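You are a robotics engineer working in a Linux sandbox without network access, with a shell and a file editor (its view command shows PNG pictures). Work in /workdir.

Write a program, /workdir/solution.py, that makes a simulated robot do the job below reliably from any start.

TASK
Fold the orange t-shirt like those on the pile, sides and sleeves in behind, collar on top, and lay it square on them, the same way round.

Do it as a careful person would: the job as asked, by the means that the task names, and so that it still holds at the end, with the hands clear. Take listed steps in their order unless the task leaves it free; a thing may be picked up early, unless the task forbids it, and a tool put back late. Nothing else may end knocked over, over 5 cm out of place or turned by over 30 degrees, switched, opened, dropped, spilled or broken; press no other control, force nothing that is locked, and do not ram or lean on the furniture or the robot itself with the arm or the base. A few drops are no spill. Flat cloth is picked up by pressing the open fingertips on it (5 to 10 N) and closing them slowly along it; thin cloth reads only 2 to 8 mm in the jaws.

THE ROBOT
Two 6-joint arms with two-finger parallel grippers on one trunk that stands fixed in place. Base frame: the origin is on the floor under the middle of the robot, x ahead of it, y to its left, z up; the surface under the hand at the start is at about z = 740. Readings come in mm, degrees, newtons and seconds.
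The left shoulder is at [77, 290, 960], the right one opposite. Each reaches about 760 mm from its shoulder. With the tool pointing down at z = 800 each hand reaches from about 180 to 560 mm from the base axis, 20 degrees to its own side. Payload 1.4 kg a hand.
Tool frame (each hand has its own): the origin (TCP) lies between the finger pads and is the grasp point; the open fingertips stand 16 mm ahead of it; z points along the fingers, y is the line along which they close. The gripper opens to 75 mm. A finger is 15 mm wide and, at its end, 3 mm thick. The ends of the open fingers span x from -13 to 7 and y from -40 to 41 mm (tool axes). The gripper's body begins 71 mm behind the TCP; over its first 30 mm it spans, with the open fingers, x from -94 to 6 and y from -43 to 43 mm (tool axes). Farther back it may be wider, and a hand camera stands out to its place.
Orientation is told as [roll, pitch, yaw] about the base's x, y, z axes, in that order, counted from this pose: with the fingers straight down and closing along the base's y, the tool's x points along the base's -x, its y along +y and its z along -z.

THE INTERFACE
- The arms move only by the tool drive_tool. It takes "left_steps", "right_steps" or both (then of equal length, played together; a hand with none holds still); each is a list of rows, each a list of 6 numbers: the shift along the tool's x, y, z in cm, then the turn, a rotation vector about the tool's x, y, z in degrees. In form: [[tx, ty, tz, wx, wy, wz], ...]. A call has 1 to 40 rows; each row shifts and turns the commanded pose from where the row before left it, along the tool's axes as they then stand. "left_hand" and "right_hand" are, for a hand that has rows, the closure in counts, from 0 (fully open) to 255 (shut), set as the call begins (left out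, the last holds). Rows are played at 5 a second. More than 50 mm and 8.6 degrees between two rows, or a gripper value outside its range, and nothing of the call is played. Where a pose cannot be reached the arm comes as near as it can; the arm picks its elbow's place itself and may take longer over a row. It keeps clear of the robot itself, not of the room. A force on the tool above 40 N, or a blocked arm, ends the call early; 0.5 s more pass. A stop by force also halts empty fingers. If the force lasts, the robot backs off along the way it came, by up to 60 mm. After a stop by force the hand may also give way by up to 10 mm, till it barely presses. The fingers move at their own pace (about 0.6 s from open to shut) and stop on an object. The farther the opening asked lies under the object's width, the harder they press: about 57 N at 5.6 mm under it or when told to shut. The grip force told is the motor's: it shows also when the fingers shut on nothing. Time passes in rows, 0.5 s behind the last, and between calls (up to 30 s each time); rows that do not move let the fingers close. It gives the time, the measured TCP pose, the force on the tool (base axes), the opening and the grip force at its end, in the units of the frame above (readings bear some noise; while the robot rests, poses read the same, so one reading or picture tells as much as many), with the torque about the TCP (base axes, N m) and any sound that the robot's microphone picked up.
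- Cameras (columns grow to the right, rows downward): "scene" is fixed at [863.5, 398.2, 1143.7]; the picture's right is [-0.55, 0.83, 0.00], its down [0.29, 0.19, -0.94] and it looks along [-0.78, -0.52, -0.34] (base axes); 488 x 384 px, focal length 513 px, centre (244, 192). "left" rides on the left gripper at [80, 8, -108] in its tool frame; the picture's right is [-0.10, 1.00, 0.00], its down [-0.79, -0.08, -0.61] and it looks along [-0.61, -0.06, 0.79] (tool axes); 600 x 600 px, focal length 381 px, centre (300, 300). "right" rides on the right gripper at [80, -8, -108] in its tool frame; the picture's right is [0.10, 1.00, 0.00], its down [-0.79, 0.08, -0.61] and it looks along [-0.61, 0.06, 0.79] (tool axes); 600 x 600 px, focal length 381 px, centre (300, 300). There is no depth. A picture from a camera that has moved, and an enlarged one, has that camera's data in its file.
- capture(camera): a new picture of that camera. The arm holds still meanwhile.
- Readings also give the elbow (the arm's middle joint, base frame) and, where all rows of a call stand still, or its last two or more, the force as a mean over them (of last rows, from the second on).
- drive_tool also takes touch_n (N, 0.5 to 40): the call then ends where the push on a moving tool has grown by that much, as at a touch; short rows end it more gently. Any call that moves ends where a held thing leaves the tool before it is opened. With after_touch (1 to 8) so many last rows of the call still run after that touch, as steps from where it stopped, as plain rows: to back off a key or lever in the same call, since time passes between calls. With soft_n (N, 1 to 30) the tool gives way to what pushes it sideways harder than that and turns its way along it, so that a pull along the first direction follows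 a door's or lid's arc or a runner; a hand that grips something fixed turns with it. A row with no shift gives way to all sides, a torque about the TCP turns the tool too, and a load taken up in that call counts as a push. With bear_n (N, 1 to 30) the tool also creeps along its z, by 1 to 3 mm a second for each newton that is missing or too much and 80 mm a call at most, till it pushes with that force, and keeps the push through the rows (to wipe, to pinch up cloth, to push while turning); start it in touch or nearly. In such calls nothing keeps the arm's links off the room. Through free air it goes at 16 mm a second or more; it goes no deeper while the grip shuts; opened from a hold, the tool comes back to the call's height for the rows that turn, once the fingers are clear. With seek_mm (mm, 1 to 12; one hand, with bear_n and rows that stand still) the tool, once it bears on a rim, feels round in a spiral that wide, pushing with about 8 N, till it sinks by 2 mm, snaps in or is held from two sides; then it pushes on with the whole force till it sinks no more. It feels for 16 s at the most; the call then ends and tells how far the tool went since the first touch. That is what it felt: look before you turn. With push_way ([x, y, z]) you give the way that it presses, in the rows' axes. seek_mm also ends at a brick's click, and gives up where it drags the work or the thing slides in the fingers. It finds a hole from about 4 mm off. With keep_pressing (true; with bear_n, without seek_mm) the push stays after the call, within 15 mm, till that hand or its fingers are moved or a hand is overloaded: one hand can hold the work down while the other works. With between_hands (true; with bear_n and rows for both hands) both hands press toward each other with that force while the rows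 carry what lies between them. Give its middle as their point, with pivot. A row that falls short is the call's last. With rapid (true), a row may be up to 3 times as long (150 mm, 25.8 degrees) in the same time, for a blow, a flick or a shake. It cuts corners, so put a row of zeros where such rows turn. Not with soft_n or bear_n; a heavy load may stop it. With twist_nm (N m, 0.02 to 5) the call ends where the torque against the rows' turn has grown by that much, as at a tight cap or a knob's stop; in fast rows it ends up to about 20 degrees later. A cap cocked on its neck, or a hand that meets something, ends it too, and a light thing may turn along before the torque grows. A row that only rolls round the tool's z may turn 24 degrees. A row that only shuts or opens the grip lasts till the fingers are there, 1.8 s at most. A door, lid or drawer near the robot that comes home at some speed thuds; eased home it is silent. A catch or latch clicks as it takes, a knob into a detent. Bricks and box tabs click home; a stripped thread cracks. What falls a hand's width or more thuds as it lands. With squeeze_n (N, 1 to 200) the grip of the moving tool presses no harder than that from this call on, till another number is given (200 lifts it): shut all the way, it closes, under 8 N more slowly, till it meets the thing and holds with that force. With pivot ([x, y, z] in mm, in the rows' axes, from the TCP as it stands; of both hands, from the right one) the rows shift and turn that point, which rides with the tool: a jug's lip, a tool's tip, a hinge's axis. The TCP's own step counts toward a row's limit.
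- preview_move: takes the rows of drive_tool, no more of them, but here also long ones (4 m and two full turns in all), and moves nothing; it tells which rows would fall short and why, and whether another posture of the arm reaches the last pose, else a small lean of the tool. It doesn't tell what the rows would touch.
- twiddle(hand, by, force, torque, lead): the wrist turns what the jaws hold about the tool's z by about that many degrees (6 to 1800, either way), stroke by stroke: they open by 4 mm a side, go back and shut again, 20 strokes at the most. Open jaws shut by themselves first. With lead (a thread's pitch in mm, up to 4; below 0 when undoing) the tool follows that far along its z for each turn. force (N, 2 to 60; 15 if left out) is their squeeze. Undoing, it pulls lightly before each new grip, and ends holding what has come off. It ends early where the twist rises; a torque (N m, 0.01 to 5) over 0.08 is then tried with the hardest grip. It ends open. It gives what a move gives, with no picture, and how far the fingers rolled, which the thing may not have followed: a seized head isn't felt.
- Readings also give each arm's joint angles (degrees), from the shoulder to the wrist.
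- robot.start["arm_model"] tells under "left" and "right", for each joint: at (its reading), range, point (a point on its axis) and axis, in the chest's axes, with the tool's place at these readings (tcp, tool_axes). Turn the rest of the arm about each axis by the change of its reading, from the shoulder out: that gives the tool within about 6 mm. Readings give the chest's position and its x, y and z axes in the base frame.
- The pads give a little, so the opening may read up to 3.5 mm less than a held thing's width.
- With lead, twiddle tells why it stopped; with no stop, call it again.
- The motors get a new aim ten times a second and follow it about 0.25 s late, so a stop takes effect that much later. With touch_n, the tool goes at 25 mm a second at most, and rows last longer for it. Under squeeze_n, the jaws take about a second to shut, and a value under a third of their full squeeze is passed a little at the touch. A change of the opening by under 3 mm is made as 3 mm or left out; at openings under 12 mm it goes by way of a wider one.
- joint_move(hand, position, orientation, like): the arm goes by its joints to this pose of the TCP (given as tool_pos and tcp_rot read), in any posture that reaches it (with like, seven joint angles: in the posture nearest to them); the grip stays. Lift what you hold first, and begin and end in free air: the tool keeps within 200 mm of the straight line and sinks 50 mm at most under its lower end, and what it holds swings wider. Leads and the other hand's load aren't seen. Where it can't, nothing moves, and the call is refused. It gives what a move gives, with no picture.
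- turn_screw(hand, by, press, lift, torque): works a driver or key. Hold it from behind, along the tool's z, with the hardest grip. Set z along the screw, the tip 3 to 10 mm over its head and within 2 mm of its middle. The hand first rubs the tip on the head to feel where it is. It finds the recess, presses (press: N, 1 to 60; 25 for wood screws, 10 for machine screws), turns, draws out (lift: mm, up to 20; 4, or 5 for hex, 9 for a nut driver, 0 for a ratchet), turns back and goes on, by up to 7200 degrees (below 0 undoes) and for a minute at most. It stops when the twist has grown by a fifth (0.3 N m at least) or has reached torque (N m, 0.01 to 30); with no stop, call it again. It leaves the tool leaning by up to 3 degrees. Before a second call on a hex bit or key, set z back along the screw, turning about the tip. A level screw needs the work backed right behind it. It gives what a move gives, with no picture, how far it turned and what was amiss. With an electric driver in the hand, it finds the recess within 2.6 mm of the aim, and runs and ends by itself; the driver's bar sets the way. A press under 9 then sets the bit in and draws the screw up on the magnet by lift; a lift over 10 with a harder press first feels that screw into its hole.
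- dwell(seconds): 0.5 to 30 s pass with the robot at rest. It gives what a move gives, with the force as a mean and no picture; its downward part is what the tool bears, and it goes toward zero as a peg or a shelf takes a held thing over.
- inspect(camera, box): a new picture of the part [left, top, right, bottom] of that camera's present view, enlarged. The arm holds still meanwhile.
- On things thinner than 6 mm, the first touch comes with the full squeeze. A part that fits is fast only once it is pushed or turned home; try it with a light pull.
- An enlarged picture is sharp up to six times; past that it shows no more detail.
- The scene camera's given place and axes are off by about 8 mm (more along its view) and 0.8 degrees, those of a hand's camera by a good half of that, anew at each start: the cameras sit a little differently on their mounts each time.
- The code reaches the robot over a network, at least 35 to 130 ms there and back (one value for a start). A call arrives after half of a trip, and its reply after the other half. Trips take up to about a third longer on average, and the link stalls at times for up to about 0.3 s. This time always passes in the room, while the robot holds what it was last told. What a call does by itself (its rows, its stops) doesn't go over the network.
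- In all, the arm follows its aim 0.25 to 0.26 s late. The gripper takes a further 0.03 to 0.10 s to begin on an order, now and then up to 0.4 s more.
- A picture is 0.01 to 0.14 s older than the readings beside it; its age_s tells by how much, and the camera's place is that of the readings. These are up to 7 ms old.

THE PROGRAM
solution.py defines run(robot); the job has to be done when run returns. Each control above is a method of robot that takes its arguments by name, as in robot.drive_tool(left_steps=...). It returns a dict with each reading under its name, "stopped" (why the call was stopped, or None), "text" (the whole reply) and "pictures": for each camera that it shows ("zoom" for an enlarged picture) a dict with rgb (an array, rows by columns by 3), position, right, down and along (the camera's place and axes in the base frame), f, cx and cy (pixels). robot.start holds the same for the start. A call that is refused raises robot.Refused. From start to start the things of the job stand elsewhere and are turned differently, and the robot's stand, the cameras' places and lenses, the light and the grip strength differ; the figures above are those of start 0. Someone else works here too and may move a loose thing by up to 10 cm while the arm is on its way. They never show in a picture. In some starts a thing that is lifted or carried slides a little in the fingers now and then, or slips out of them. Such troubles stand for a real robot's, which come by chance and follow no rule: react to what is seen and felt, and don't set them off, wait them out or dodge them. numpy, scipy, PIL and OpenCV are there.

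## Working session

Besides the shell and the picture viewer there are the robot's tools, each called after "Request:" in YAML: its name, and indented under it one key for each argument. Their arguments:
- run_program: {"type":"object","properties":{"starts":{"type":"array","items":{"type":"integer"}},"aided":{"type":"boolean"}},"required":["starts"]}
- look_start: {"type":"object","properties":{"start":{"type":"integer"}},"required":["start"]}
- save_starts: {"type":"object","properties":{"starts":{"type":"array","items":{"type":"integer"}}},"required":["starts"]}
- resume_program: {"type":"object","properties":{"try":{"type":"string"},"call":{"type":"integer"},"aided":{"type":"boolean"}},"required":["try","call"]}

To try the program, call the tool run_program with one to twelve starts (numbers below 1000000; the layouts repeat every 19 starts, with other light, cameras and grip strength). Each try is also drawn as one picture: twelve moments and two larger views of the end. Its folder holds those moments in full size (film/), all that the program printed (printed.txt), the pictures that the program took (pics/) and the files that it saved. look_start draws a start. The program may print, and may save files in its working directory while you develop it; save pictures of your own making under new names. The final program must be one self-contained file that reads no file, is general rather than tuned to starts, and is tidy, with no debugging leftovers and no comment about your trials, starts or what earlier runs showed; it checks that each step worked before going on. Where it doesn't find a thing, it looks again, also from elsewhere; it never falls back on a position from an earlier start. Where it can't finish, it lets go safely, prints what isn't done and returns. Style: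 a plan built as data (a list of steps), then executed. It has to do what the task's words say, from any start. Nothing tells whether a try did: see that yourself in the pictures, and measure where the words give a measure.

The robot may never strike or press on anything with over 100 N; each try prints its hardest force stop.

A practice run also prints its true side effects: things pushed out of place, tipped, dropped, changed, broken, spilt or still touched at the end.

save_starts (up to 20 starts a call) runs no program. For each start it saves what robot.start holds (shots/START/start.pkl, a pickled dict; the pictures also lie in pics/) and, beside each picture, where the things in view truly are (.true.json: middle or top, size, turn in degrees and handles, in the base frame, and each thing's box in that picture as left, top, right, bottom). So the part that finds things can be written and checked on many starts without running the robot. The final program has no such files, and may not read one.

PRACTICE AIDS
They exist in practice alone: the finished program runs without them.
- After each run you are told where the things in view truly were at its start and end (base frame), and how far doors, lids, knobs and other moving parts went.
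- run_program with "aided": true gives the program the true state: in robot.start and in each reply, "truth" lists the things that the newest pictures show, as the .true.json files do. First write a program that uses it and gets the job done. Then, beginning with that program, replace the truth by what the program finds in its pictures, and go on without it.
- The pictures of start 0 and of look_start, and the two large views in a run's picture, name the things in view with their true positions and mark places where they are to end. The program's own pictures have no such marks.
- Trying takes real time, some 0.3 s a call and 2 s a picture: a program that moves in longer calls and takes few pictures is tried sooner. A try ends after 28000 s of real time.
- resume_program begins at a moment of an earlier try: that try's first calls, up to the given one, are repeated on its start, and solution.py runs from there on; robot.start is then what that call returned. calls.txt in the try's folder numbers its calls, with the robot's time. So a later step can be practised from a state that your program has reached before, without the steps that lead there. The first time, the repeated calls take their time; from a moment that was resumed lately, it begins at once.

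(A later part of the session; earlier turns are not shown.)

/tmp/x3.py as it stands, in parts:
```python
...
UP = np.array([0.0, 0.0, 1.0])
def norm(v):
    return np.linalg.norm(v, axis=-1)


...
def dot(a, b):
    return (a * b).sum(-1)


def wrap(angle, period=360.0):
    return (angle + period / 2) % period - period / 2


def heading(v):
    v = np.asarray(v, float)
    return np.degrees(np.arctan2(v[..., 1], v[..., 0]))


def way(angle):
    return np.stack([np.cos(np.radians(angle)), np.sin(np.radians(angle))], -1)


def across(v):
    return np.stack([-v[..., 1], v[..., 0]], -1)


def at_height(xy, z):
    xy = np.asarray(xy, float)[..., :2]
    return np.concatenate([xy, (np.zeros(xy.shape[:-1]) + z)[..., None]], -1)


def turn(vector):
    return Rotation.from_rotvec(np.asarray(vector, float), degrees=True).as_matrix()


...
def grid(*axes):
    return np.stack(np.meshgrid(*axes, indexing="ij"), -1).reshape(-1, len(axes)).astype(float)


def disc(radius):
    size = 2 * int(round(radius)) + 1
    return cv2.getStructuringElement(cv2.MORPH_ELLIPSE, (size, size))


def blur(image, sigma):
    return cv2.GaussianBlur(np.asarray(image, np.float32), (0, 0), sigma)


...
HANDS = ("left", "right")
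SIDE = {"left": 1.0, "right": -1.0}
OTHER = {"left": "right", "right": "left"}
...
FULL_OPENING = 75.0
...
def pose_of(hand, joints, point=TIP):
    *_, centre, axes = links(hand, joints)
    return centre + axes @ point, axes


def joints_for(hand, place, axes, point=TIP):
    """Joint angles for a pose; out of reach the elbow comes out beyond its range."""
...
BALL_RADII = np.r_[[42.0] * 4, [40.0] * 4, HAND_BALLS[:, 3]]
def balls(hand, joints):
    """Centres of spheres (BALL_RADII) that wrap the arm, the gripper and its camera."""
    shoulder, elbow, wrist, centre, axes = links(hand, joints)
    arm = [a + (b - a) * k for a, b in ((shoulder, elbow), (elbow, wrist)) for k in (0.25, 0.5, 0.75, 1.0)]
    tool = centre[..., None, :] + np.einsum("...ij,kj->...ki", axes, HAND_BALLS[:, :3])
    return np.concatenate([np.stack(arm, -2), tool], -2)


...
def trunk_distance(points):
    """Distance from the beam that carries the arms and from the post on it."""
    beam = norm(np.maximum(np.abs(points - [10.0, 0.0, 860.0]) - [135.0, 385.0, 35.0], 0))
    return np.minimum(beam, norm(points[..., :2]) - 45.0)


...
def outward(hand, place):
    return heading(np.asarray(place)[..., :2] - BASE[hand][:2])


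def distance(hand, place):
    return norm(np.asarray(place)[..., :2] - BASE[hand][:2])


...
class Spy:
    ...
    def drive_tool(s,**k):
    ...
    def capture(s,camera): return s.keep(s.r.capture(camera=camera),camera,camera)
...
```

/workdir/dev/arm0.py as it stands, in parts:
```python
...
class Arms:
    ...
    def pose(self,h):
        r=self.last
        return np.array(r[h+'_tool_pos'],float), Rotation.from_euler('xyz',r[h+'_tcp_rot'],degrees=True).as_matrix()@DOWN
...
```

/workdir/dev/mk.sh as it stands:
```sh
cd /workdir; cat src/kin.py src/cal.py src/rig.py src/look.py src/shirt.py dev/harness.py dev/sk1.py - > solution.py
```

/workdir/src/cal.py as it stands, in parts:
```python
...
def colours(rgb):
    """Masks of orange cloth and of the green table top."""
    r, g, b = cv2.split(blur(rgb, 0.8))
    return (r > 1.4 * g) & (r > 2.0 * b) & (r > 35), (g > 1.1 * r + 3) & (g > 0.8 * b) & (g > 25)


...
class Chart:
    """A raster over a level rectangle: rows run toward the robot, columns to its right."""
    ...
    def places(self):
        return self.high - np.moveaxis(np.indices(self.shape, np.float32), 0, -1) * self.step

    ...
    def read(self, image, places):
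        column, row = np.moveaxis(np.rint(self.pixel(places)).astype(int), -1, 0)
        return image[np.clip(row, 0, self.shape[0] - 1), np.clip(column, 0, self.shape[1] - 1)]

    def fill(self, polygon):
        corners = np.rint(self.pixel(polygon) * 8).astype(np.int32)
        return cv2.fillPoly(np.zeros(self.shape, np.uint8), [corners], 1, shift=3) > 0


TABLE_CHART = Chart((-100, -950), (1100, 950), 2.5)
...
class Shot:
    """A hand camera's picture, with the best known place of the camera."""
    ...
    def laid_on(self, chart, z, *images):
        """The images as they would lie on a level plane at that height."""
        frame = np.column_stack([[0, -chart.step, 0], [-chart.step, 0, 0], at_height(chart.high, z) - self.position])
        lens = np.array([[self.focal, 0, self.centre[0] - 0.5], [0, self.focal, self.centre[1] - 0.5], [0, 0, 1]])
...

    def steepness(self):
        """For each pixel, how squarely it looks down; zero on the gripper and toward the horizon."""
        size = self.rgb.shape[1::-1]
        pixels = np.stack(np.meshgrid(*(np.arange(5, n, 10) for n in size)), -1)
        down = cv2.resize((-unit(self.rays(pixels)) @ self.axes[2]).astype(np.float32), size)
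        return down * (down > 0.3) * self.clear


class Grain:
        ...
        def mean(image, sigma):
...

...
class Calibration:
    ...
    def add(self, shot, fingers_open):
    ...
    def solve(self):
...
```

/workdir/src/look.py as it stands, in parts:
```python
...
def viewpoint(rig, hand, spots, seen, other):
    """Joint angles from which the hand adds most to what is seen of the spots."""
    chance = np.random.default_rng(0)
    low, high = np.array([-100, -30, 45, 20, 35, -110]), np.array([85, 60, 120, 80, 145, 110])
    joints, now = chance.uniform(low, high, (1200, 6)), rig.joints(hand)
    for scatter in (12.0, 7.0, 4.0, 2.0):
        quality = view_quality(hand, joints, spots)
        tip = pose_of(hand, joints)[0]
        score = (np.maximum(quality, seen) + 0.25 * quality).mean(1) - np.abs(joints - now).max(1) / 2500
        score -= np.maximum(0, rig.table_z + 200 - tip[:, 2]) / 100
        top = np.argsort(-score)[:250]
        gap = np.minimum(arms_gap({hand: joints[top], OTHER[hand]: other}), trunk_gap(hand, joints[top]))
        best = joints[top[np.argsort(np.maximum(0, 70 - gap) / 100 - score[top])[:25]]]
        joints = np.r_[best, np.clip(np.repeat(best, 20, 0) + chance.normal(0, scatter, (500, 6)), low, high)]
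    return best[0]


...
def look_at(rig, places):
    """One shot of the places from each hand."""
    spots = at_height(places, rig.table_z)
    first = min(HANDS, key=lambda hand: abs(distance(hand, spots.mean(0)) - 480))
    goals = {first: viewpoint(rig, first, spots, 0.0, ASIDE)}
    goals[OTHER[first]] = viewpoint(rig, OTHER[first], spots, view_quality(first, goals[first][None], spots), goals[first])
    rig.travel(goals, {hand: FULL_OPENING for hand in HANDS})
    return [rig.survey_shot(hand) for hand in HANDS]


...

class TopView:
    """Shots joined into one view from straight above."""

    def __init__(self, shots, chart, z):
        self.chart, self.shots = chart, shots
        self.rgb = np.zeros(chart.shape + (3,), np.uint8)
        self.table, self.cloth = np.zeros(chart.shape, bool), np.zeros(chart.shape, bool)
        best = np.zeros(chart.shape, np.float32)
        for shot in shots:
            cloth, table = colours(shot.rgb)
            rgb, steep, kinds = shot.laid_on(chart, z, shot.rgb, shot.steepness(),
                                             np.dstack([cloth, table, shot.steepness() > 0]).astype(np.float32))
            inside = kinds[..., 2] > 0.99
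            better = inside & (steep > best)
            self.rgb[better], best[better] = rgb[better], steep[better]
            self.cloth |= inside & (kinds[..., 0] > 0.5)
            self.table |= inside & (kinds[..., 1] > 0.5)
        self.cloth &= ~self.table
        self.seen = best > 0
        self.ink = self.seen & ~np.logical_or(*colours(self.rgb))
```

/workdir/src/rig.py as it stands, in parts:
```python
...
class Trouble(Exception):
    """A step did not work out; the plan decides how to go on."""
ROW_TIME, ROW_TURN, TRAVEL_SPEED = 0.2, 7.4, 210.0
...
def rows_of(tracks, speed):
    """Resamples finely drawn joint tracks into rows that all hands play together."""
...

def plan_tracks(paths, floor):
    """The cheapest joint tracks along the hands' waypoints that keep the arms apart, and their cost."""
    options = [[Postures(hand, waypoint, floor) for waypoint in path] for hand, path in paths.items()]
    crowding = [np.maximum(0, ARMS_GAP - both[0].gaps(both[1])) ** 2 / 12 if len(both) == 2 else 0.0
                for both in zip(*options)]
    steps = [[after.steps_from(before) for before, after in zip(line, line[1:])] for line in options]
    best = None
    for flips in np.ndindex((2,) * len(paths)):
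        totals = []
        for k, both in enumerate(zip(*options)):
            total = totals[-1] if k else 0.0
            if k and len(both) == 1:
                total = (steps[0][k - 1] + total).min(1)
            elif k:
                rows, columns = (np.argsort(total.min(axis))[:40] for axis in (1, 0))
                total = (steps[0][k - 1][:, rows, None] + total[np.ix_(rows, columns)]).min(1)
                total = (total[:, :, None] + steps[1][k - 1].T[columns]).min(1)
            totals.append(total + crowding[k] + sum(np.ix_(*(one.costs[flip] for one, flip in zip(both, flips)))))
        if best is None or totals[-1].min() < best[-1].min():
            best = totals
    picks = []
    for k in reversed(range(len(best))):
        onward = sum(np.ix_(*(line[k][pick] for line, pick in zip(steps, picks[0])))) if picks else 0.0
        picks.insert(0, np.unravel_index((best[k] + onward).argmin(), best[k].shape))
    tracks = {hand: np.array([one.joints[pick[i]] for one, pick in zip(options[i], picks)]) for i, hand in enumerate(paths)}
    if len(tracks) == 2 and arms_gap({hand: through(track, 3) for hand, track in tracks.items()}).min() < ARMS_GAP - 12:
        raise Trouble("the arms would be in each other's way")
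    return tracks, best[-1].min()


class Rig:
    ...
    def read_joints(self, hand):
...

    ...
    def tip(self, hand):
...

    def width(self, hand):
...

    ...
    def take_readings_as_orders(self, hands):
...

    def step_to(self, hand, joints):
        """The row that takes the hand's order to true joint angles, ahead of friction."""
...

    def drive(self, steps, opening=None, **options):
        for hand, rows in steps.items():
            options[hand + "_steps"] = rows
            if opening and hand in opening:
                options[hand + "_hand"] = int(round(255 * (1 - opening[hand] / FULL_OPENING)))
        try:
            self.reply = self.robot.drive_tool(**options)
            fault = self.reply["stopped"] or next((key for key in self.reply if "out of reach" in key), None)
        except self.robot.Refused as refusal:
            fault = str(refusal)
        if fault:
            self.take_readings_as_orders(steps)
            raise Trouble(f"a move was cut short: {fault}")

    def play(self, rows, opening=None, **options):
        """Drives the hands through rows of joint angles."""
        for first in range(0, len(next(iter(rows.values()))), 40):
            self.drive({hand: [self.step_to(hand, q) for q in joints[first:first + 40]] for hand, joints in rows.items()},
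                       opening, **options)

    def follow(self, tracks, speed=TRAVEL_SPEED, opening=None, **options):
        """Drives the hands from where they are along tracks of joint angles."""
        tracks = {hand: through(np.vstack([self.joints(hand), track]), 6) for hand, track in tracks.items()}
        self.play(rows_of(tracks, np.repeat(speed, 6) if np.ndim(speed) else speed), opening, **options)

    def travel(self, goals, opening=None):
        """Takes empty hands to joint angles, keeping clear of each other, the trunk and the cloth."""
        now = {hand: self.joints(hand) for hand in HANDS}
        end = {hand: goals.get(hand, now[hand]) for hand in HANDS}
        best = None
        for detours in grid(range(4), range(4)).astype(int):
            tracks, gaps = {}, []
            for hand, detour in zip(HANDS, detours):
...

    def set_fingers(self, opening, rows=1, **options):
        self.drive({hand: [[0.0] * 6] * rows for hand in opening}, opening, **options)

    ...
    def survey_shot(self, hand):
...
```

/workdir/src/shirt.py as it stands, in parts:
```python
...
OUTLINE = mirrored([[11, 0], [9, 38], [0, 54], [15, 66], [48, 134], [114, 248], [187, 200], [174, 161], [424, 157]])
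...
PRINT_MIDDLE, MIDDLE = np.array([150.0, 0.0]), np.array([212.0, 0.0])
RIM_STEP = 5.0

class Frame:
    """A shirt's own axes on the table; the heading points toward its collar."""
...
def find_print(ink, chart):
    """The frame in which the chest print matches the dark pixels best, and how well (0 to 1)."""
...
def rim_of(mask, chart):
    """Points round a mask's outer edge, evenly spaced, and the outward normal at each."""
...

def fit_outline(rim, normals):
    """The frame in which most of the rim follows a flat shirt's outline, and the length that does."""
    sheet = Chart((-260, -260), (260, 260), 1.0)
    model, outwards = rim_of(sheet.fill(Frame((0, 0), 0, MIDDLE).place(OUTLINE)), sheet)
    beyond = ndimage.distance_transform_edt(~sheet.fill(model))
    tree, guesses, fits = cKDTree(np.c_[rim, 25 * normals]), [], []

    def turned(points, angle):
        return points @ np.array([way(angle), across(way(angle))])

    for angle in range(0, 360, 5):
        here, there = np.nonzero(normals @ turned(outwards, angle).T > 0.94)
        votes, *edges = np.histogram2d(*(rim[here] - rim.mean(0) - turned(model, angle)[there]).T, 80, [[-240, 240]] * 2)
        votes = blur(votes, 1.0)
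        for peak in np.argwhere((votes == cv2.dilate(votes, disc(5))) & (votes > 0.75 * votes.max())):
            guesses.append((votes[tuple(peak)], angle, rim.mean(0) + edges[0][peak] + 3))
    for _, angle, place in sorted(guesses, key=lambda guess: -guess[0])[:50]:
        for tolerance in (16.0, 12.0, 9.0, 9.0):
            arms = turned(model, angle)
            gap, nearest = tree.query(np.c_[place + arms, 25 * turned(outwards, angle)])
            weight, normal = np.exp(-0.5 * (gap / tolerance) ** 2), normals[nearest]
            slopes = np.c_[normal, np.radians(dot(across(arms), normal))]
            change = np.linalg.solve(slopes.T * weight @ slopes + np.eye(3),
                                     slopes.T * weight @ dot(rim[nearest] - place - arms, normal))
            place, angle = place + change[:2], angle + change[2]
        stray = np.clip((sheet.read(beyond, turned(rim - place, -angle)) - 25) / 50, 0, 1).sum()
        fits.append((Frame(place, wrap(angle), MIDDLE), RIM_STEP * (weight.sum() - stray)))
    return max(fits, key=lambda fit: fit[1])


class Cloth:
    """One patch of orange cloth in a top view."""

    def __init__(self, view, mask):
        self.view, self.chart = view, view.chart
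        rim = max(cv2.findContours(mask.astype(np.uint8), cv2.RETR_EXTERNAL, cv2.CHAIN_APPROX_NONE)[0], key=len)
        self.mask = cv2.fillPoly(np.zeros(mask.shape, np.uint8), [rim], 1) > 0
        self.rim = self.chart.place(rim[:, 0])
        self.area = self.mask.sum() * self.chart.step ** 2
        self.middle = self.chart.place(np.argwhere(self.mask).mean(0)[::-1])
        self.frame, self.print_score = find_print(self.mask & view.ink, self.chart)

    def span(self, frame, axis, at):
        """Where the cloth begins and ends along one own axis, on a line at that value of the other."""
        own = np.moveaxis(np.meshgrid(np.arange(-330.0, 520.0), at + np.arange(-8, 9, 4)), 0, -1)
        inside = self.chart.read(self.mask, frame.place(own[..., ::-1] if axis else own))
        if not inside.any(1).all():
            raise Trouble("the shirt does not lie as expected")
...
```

View /workdir/pics/a.png

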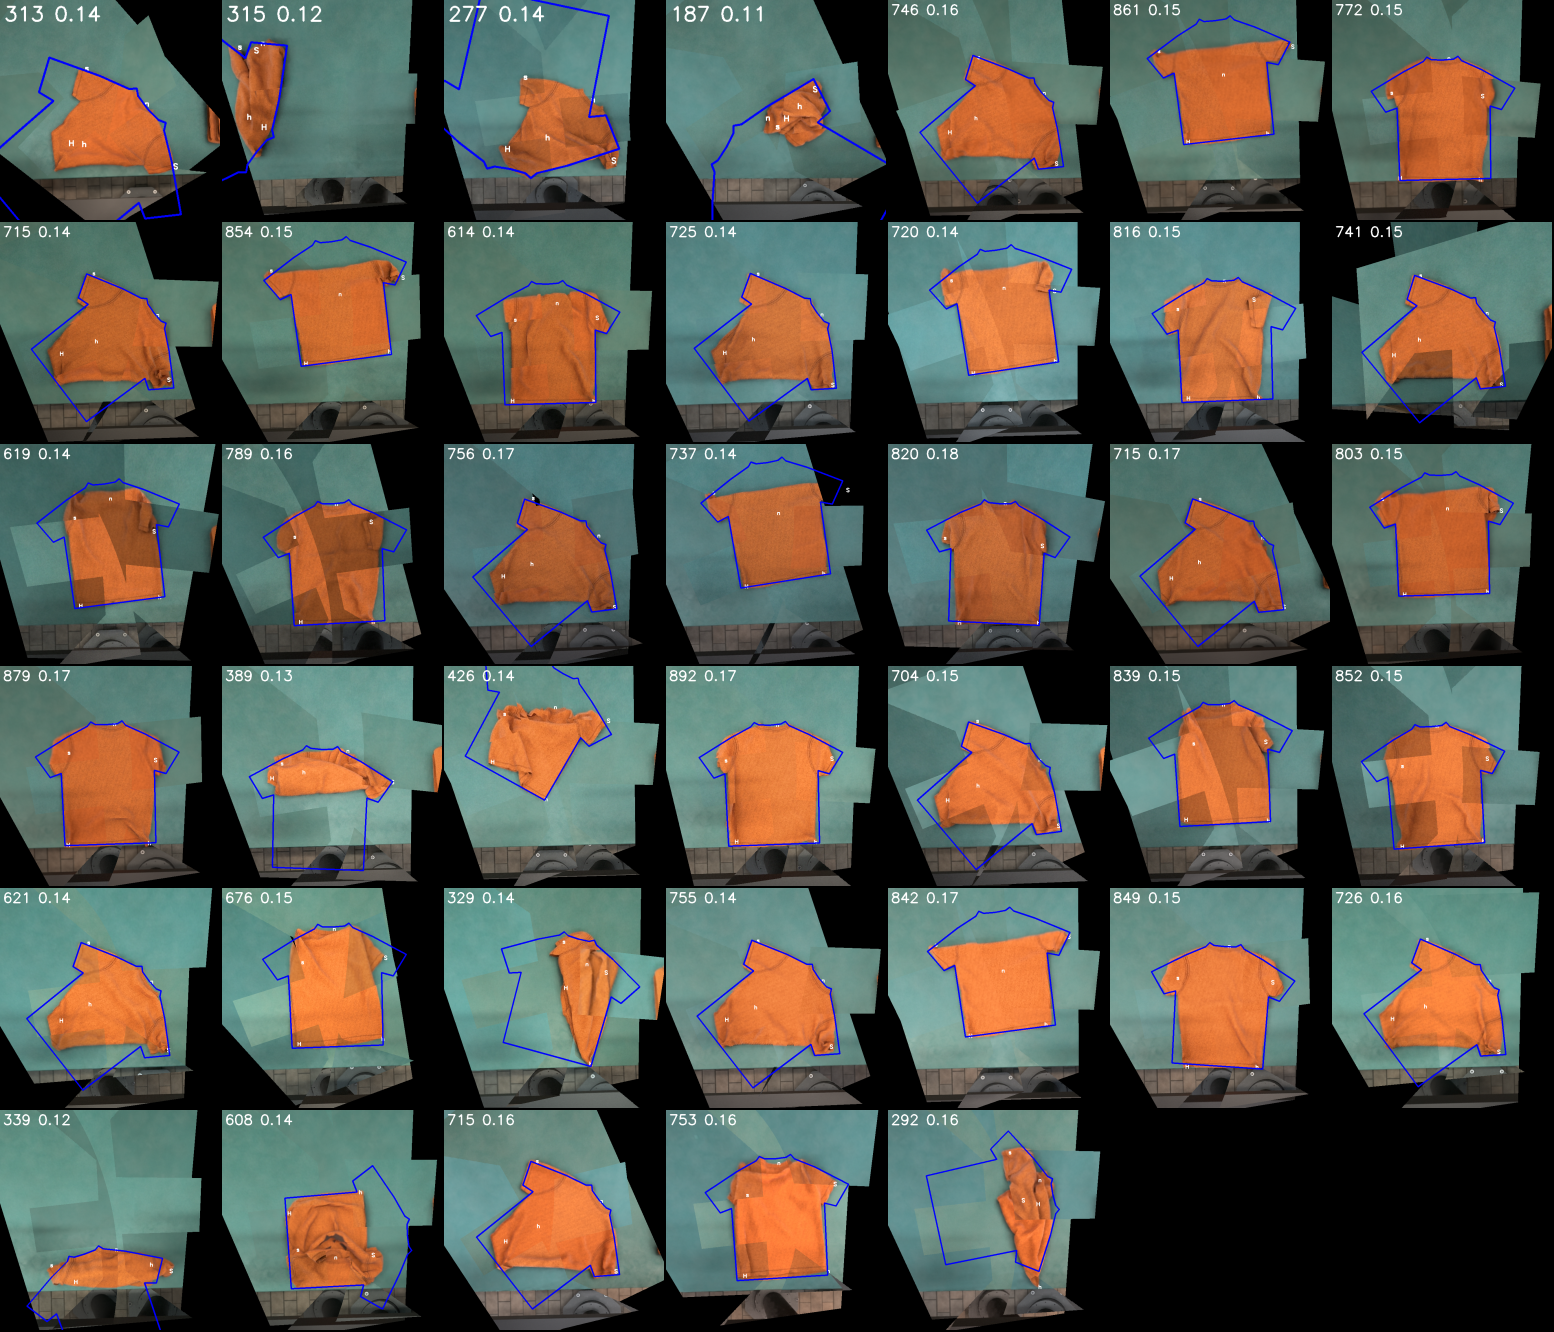

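```bash
cd /workdir; cp -r src dev/src_v1; cp dev/sk1.py dev/sk1_v1.py
python3 - <<'E'
s=open('src/cal.py').read()
s=s.replace("(g > 1.1 * r + 3)","(g > 1.15 * r + 3)")
s=s.replace('''    def steepness(self):
        """For each pixel, how squarely it looks down; zero on the gripper and toward the horizon."""''','''    def hide_balls(self, centres, radii):
        depths = (centres - self.position) @ self.axes[:, 2]
        sizes = self.focal * radii * norm(centres - self.position) / np.maximum(depths, 1.0) ** 2
        for pixel, size, depth in zip(self.pixel(centres), sizes, depths):
            if depth > 60 and np.abs(pixel - self.centre).max() < 1.2 * self.focal:
                cv2.circle(self.clear, tuple(pixel.astype(int).tolist()), int(size), 0, -1)

    def silhouette(self, corners):
        hull = cv2.convexHull(np.clip(self.pixel(corners), -9000, 9000).astype(np.int32))
        return cv2.fillPoly(np.zeros_like(self.clear), [hull], 1) > 0

    def steepness(self):
        """For each pixel, how squarely it looks down; zero on the robot and toward the horizon."""''')
open('src/cal.py','w').write(s)

s=open('src/rig.py').read()
s=s.replace('''def plan_tracks(paths, floor):''','''def plan_tracks(paths, floor, start=None):''')
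s=s.replace('''    crowding = [np.maximum''','''    for hand, line in zip(paths if start else (), options):
        line[0].costs = [cost + (norm(line[0].joints - start[hand]) / 20) ** 2 for cost in line[0].costs]
    crowding = [np.maximum''')
a=s.index('    def drive(');b=s.index('    def follow(')
s=s[:a]+'''    def drive(self, steps, opening=None, **options):
        """Plays rows; False if one of them fell short."""
        for hand, rows in steps.items():
            options[hand + "_steps"] = rows
            if opening is not None:
                options[hand + "_hand"] = int(round(255 * (1 - opening / FULL_OPENING)))
        try:
            self.reply = self.robot.drive_tool(**options)
            fault = self.reply["stopped"]
        except self.robot.Refused as refusal:
            fault = str(refusal)
        short = any("out of reach" in key for key in self.reply)
        if fault or short:
            self.take_readings_as_orders(steps)
        if fault:
            raise Trouble(f"a move was cut short: {fault}")
        return not short

    def play(self, rows, opening=None, **options):
        """Drives the hands through rows of joint angles, going on past a row that falls a little short."""
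        count, first, shortfalls = len(next(iter(rows.values()))), 0, 0
        while first < count:
            batch = {hand: joints[first:first + 40] for hand, joints in rows.items()}
            if self.drive({hand: [self.step_to(hand, q) for q in batch[hand]] for hand in rows}, opening, **options):
                first += 40
                continue
            shortfalls += 1
            first += 1 + sum(norm(batch[hand] - self.joints(hand)) for hand in rows).argmin()
            if shortfalls > 5:
                raise Trouble("the arms cannot follow their way")

'''+s[b:]
a=s.index('    def set_fingers(')
s=s[:a]+'''    def set_fingers(self, hands, opening, rows):
        self.drive({hand: [[0.0] * 6] * rows for hand in hands}, opening)

    def shot_of(self, hand, picture):
        shot = Shot(hand, picture, self.read_joints(hand))
        shot.hide_balls(balls(OTHER[hand], self.read_joints(OTHER[hand])), BALL_RADII + 8)
        self.calibration.add(shot, self.width(hand) > FULL_OPENING - 1)
        return shot

    def shoot(self, hand):
        return self.shot_of(hand, self.robot.capture(camera=hand)["pictures"][hand])


'''
s=s.replace("self.play(rows_of(tracks, np.repeat(speed, 6) if np.ndim(speed) else speed), opening, **options)","self.play(rows_of(tracks, speed), opening, **options)")
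open('src/rig.py','w').write(s)

s=open('src/look.py').read()
s=s.replace("np.abs(joints - now).max(1) / 2500","np.abs(joints - now).max(1) / 1500")
s=s.replace('''    rig.travel(goals, {hand: FULL_OPENING for hand in HANDS})
    return [rig.survey_shot(hand) for hand in HANDS]''','''    rig.travel(goals, FULL_OPENING)
    return [rig.shoot(hand) for hand in HANDS]''')
a=s.index('class TopView')
s=s[:a]+'''class TopView:
    """Shots joined into one view from straight above, leaving out what a box with the hidden corners covers."""

    def __init__(self, shots, chart, z, hidden=None):
        self.chart = chart
        self.rgb = np.zeros(chart.shape + (3,), np.uint8)
        self.table, self.cloth = np.zeros(chart.shape, bool), np.zeros(chart.shape, bool)
        best = np.zeros(chart.shape, np.float32)
        for shot in shots:
            steep = shot.steepness() * (True if hidden is None else ~shot.silhouette(hidden))
            kinds = np.dstack([*colours(shot.rgb), steep > 0]).astype(np.float32)
            rgb, steep, kinds = shot.laid_on(chart, z, shot.rgb, steep, kinds)
            inside = kinds[..., 2] > 0.99
            better = inside & (steep > best)
            self.rgb[better], best[better] = rgb[better], steep[better]
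            self.cloth |= inside & (kinds[..., 0] > 0.5)
            self.table |= inside & (kinds[..., 1] > 0.5)
        self.cloth &= ~self.table
        self.seen = best > 0
        self.ink = self.seen & ~np.logical_or(*colours(self.rgb))


def chart_around(centre, radius, step=1.0):
    return Chart(np.asarray(centre) - radius, np.asarray(centre) + radius, step)


def parts_of(mask, chart, least_area):
    """The connected parts of a mask with their holes filled, largest first."""
    contours = cv2.findContours(mask.astype(np.uint8), cv2.RETR_EXTERNAL, cv2.CHAIN_APPROX_NONE)[0]
    return [cv2.fillPoly(np.zeros(mask.shape, np.uint8), [contour], 1) > 0
            for contour in sorted(contours, key=cv2.contourArea, reverse=True)
            if cv2.contourArea(contour) * chart.step ** 2 > least_area]


class Table:
    """The table top, as far as it has been seen."""

    def __init__(self, shots, z):
        view = TopView(shots, TABLE_CHART, z)
        parts = parts_of(cv2.morphologyEx(view.table.astype(np.uint8), cv2.MORPH_OPEN, disc(4)), TABLE_CHART, 50000)
        if not parts:
            raise Trouble("the table is not to be seen")
        top = cv2.fillPoly(np.zeros(TABLE_CHART.shape, np.uint8), [cv2.convexHull(np.argwhere(parts[0].T))], 1)
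        self.depth = (ndimage.distance_transform_edt(top) - ndimage.distance_transform_edt(1 - top)) * TABLE_CHART.step

    def inside(self, places):
        """How far the places lie inside the table's edge."""
        return TABLE_CHART.read(self.depth, places)


'''
open('src/look.py','w').write(s)

s=open('src/shirt.py').read()
a=s.index('def fit_outline')
s=s[:a]+'''def turned(points, angle):
    return points @ np.array([way(angle), across(way(angle))])


class Outline:
    """Fits the outline of a flat shirt to the rim of one that may be partly folded."""

    def __init__(self):
        self.chart = chart_around((0, 0), 360)
        flat = self.chart.fill(Frame((0, 0), 0, MIDDLE).place(OUTLINE))
        self.points, self.normals = rim_of(flat, self.chart)
        self.beyond = ndimage.distance_transform_edt(~flat)

    def guesses(self, rim, normals):
        found = []
        for angle in range(0, 360, 5):
            here, there = np.nonzero(normals @ turned(self.normals, angle).T > 0.94)
            shifts = rim[here] - rim.mean(0) - turned(self.points, angle)[there]
            votes, edges, _ = np.histogram2d(*shifts.T, 80, [[-240, 240]] * 2)
            votes = blur(votes, 1.0)
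            for peak in np.argwhere((votes == cv2.dilate(votes, disc(5))) & (votes > 0.75 * votes.max())):
                found.append((votes[tuple(peak)], Frame(rim.mean(0) + edges[peak] + 3, angle, MIDDLE)))
        return [frame for _, frame in sorted(found, key=lambda guess: -guess[0])[:50]]

    def fit(self, rim, normals, guess):
        """The frame near the guess in which the rim follows the outline best, and the length that does."""
        tree, place, angle = cKDTree(np.c_[rim, 25 * normals]), guess.place(MIDDLE), guess.angle
        for tolerance in (16.0, 12.0, 9.0, 9.0):
            arms = turned(self.points, angle)
            gap, nearest = tree.query(np.c_[place + arms, 25 * turned(self.normals, angle)])
            weight, normal = np.exp(-0.5 * (gap / tolerance) ** 2), normals[nearest]
            slopes = np.c_[normal, np.radians(dot(across(arms), normal))]
            change = np.linalg.solve(slopes.T * weight @ slopes + 3 * np.eye(3),
                                     slopes.T * weight @ dot(rim[nearest] - place - arms, normal))
            place, angle = place + change[:2], angle + change[2]
        stray = np.clip((self.chart.read(self.beyond, turned(rim - place, -angle)) - 25) / 50, 0, 1).sum()
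        return Frame(place, wrap(angle), MIDDLE), RIM_STEP * (weight.sum() - stray)


class Cloth:
    """One patch of orange cloth in a top view."""

    def __init__(self, view, mask):
        self.view, self.chart, self.mask = view, view.chart, mask
        self.rim, self.normals = rim_of(mask, self.chart)
        self.area = mask.sum() * self.chart.step ** 2
        self.middle = self.chart.place(np.argwhere(mask).mean(0)[::-1])
        self.print_frame, self.print_score = find_print(mask & view.ink, self.chart)
        self.front_up = self.print_score > PRINT_FOUND
        outline = Outline()
        guesses = [self.print_frame] if self.front_up else outline.guesses(self.rim, self.normals)
        self.frame, self.fit = max((outline.fit(self.rim, self.normals, guess) for guess in guesses), key=lambda fit: fit[1])

    def unseen_rim(self):
        return self.rim[~self.chart.read(self.view.seen, self.rim + 8 * self.normals)]

    def inset(self, depth):
        """Points that lie that far inside the rim."""
        inner = cv2.distanceTransform(self.mask.astype(np.uint8), cv2.DIST_L2, 5) * self.chart.step > depth
        return np.vstack([rim_of(part, self.chart)[0] for part in parts_of(inner, self.chart, 200)])

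    def span(self, frame, axis, at):
        """Where the cloth begins and ends along one axis of a frame, on a line at that value of the other."""
        own = np.moveaxis(np.meshgrid(np.arange(-330.0, 520.0), at + np.arange(-8, 9, 4)), 0, -1)
        inside = self.chart.read(self.mask, frame.place(own[..., ::-1] if axis else own))
        return np.median([line[on, 0][[0, -1]] if on.any() else [np.nan] * 2 for line, on in zip(own, inside)], 0)

    def ends(self, side):
        return self.span(self.frame, 0, side)

    def edge(self, side, down):
        """How far the cloth reaches out to one side (1 or -1)."""
        return side * self.span(self.frame, 1, down)[int(side > 0)]


def patches_of(view, table):
    """Masks of the patches of cloth on the table, largest first."""
    solid = cv2.morphologyEx(view.cloth.astype(np.uint8), cv2.MORPH_CLOSE, disc(14 / view.chart.step)) > 0
    mask = (view.cloth | solid & ~view.table) & (table.inside(view.chart.places()) > -6)
    return parts_of(cv2.morphologyEx(mask.astype(np.uint8), cv2.MORPH_OPEN, disc(2)), view.chart, 6000)


class Pile:
    """The folded shirts: a box in the frame of the top one's print."""

    def __init__(self, shots, guess, table, table_z):
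        self.bottom, self.top = table_z, table_z + 35.0
        for _ in range(2):
            sightings = self.sightings(shots, guess)
            if not sightings:
                raise Trouble("the pile is not to be seen")
            self.top += self.rise(sightings)
        self.frame = self.sightings(shots, guess)[0][1]
        view, below = (TopView(shots, chart_around(guess, 260), z) for z in (self.top - 4, table_z + 8))
        view.table |= below.table
        view.cloth &= ~view.table
        face = Cloth(view, max(patches_of(view, table), key=lambda mask: view.chart.read(mask, self.frame.place(PRINT_MIDDLE))))
        self.box = np.array([np.mean([face.span(self.frame, 0, side) for side in (-50, 50)], 0),
                             np.mean([face.span(self.frame, 1, down) for down in (60, 120, 180)], 0)])

    def sightings(self, shots, guess):
        """The camera's place and the print's frame for each shot that shows it, from the nearest on."""
        found = []
        for shot in sorted(shots, key=lambda shot: norm(shot.position[:2] - guess)):
            view = TopView([shot], chart_around(guess, 220), self.top)
            near_cloth = cv2.morphologyEx(view.cloth.astype(np.uint8), cv2.MORPH_CLOSE, disc(20)) > 0
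            frame, score = find_print(view.ink & near_cloth, view.chart)
            if score > PRINT_FOUND:
                found.append((shot.position, frame))
        return found

    def rise(self, sightings):
        """How far above the assumed top the lines of sight to the print meet."""
        spots = np.array([frame.place(PRINT_MIDDLE) for _, frame in sightings])
        lenses = np.array([lens for lens, _ in sightings])
        slants = (lenses[:, :2] - spots) / (lenses[:, 2:] - self.top)
        slants -= slants.mean(0)
        return -(slants * spots).sum() / ((slants ** 2).sum() + 0.01)

    def follow(self, shots):
        """Takes note if the shots show that the pile has been shifted."""
        for _, frame in self.sightings(shots, self.middle)[:1]:
            shift, turn_by = norm(frame.place(PRINT_MIDDLE) - self.frame.place(PRINT_MIDDLE)), abs(wrap(frame.angle - self.frame.angle))
            if shift < 130 and turn_by < 30 and (shift > 10 or turn_by > 4):
                self.frame = frame

    @property
    def middle(self):
        return self.frame.place(self.box.mean(1))

    @property
    def size(self):
        return np.ptp(self.box, axis=1)

    def corners(self, margin):
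        level = self.frame.place(grid(*(self.box + [-margin, margin])))
        return np.vstack([at_height(level, self.bottom), at_height(level, self.top)])

    def gap(self, places):
        """How far the places lie outside the pile."""
        out = np.abs(self.frame.own(places) - self.box.mean(1)) - self.size / 2
        return norm(np.maximum(out, 0)) + np.minimum(out.max(-1), 0)

    def floor(self, places):
        return np.where(self.gap(places) < 30, self.top, self.bottom)


'''
s=s.replace("RIM_STEP = 5.0","RIM_STEP, PRINT_FOUND = 5.0, 0.62")
open('src/shirt.py','w').write(s)
E
cat > src/carry.py <<'E'
# ---------------------------------------------------------------- handling cloth

STIFFNESS = np.array([100.0, 100.0, 135.0, 50.0, 35.0, 35.0])      # of the joints, N m a radian
PINCH_FORCE, LEAST_CLOTH = 6.5, 0.7
PARKED = np.array([-70.0, -22.0, 100.0, 78.0, 90.0, 0.0])


def shifted(hand, joints, shift):
    place, axes = pose_of(hand, joints)
    return joints_for(hand, place + shift, axes)


def pressed(hand, joints, force):
    """The joint angles to ask for, so that the soft arm presses down with that force at this pose."""
    rise = (pose_of(hand, joints + np.eye(6) * 0.1)[0] - pose_of(hand, joints)[0])[:, 2] / math.radians(0.1) / 1000
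    return joints - np.degrees(rise * force / STIFFNESS)


def miss_of(rig, hand):
    """What the hand lacks of the place that it was sent to."""
    return np.clip(pose_of(hand, rig.joints(hand))[0] - rig.tip(hand), -15, 15)


def holds_cloth(rig, hand):
    return LEAST_CLOTH < rig.width(hand) < 17.0


def check_hold(rig, hands):
    for hand in hands:
        if not holds_cloth(rig, hand):
            raise Trouble(f"the {hand} hand holds no cloth")


def pinch(rig, goals):
    """Presses the open fingertips on the cloth and shuts them."""
    rig.follow({hand: shifted(hand, joints, 24 * UP)[None] for hand, joints in goals.items()})
    aims = {hand: shifted(hand, joints, miss_of(rig, hand) * [1, 1, 0.6]) for hand, joints in goals.items()}
    rig.play({hand: np.array([shifted(hand, joints, 16 * UP), shifted(hand, joints, 5 * UP),
                              pressed(hand, joints, PINCH_FORCE / 2), pressed(hand, joints, PINCH_FORCE)])
              for hand, joints in aims.items()})
    rig.set_fingers(goals, 0.0, 4)
    rig.play({hand: np.array([aims[hand], shifted(hand, joints, 10 * UP)]) for hand, joints in goals.items()})
    check_hold(rig, goals)


def pinch_margin(hand, places, yaw=None):
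    """Roughly how far the places lie within the hand's reach for a pinch with about that yaw."""
    twist = 0.0 if yaw is None else np.abs(wrap(yaw - outward(hand, places), 180)) - 15
    reach = np.interp(twist, [0, 30, 45, 60, 75, 90], [665, 648, 622, 592, 548, 518])
    from_trunk = trunk_distance(at_height(places, 860.0)) - 105
    return np.minimum(reach - distance(hand, places), np.minimum(from_trunk, distance(hand, places) - 200))


def station(places, heights, care=0.0):
    """A stop on the hands' way, as their middle, the line between them and how much their yaw matters there."""
    heights = heights if isinstance(heights, dict) else dict.fromkeys(places, heights)
    ends = [at_height(places[hand], heights[hand]) for hand in HANDS if hand in places]
    line = ends[0] - ends[-1]
    return np.r_[np.mean(ends, 0), heading(line), norm(line[:2]), line[2], care]


def abreast(middle, angle, width):
    return {hand: middle + SIDE[hand] * way(angle) * width / 2 for hand in HANDS}


class Carry:
    """The way of one or both hands through stations, with the fingers closing across the line between them.

    It begins with a pinch at the first station, unless the hands hold on already at the joint angles `held`.
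    """

    def __init__(self, stations, floor, hands=HANDS, held=None):
        stations = np.array(stations)
        stations[:, 3] = np.unwrap(stations[:, 3], period=360)
        legs = np.abs(np.diff(stations, axis=0))
        self.marks = np.r_[0, np.cumsum(np.ceil((norm(legs[:, :3]) + legs[:, 4] / 2) / 90 + legs[:, 3] / 40 + 1e-6))].astype(int)
        way_points = np.column_stack([np.interp(np.arange(self.marks[-1] + 1), self.marks, column) for column in stations.T])
        half = at_height(way(way_points[:, 3]) * way_points[:, 4:5], way_points[:, 5]) / 2
        paths = {hand: np.c_[way_points[:, :3] + SIDE[hand] * half, way_points[:, [3, 6]]] for hand in hands}
        plans, trouble = [], None
        for lead_in, pinches in [({hand: np.zeros((0, 5)) for hand in hands}, [])] if held else self.approaches(paths):
            try:
                tracks, cost = plan_tracks({hand: np.vstack([lead_in[hand], path, path[-1] + [0, 0, 55, 0, 0]])
                                            for hand, path in paths.items()}, floor, held)
            except Trouble as refusal:
                trouble = refusal
                continue
            plans.append((cost, tracks, pinches))
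            if stations[0, 4] > 240:
                break
        if not plans:
            raise trouble
        self.cost, self.tracks, self.pinches = min(plans, key=lambda plan: plan[0])
        self.at = self.pinches[-1][0] if self.pinches else 0
        self.marks += self.at

    @staticmethod
    def approaches(paths):
        """Waypoints that lead up to the first station, and who pinches at which: together, or in turn."""
        hover = np.array([0, 0, 55, 0, 0])
        yield {hand: [path[0] + hover] for hand, path in paths.items()}, [(1, tuple(paths))]
        for first in paths if len(paths) == 2 else ():
            second, loose = OTHER[first], np.array([1, 1, 1, 1, 0.05])
            here, there = paths[first][0], paths[second][0]
            waiting = [there * loose + [0, SIDE[second] * aside, height, 0, 0] for aside, height in ((150, 150), (150, 150), (50, 90))]
            yield ({first: [here + hover, here] + [here * loose + [0, 0, 10, 0, 0]] * 3,
                    second: waiting + [there + hover, there]}, [(1, (first,)), (4, (second,)), (5, ())])

    def pick_up(self, rig, opening):
        rig.travel({hand: self.tracks[hand][0] if hand in self.tracks else PARKED for hand in HANDS}, opening)
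        done = 0
        for index, hands in self.pinches:
            if index > done + 1:
                rig.follow({hand: track[np.r_[done + 1:index, index - (hand in hands)]] for hand, track in self.tracks.items()})
            if hands:
                pinch(rig, {hand: self.tracks[hand][index] for hand in hands})
            done = index

    def go_to(self, rig, stop, speed=TRAVEL_SPEED):
        rig.follow({hand: track[self.at + 1:self.marks[stop] + 1] for hand, track in self.tracks.items()}, speed)
        self.at = self.marks[stop]
        check_hold(rig, self.tracks)

    def lay_down(self, rig, opening=24.0):
        self.go_to(rig, -1)
        rig.set_fingers(self.tracks, opening, 2)
        rig.follow({hand: track[-1:] for hand, track in self.tracks.items()})


def first_carry(options, *arguments):
    """The first of several lists of stations that the arms can follow."""
    trouble = Trouble("there is no way to take hold of the shirt")
    for stations in options:
        try:
            return Carry(stations, *arguments)
        except Trouble as refusal:
            trouble = refusal
    raise trouble


E
```

```text
(no output)
```

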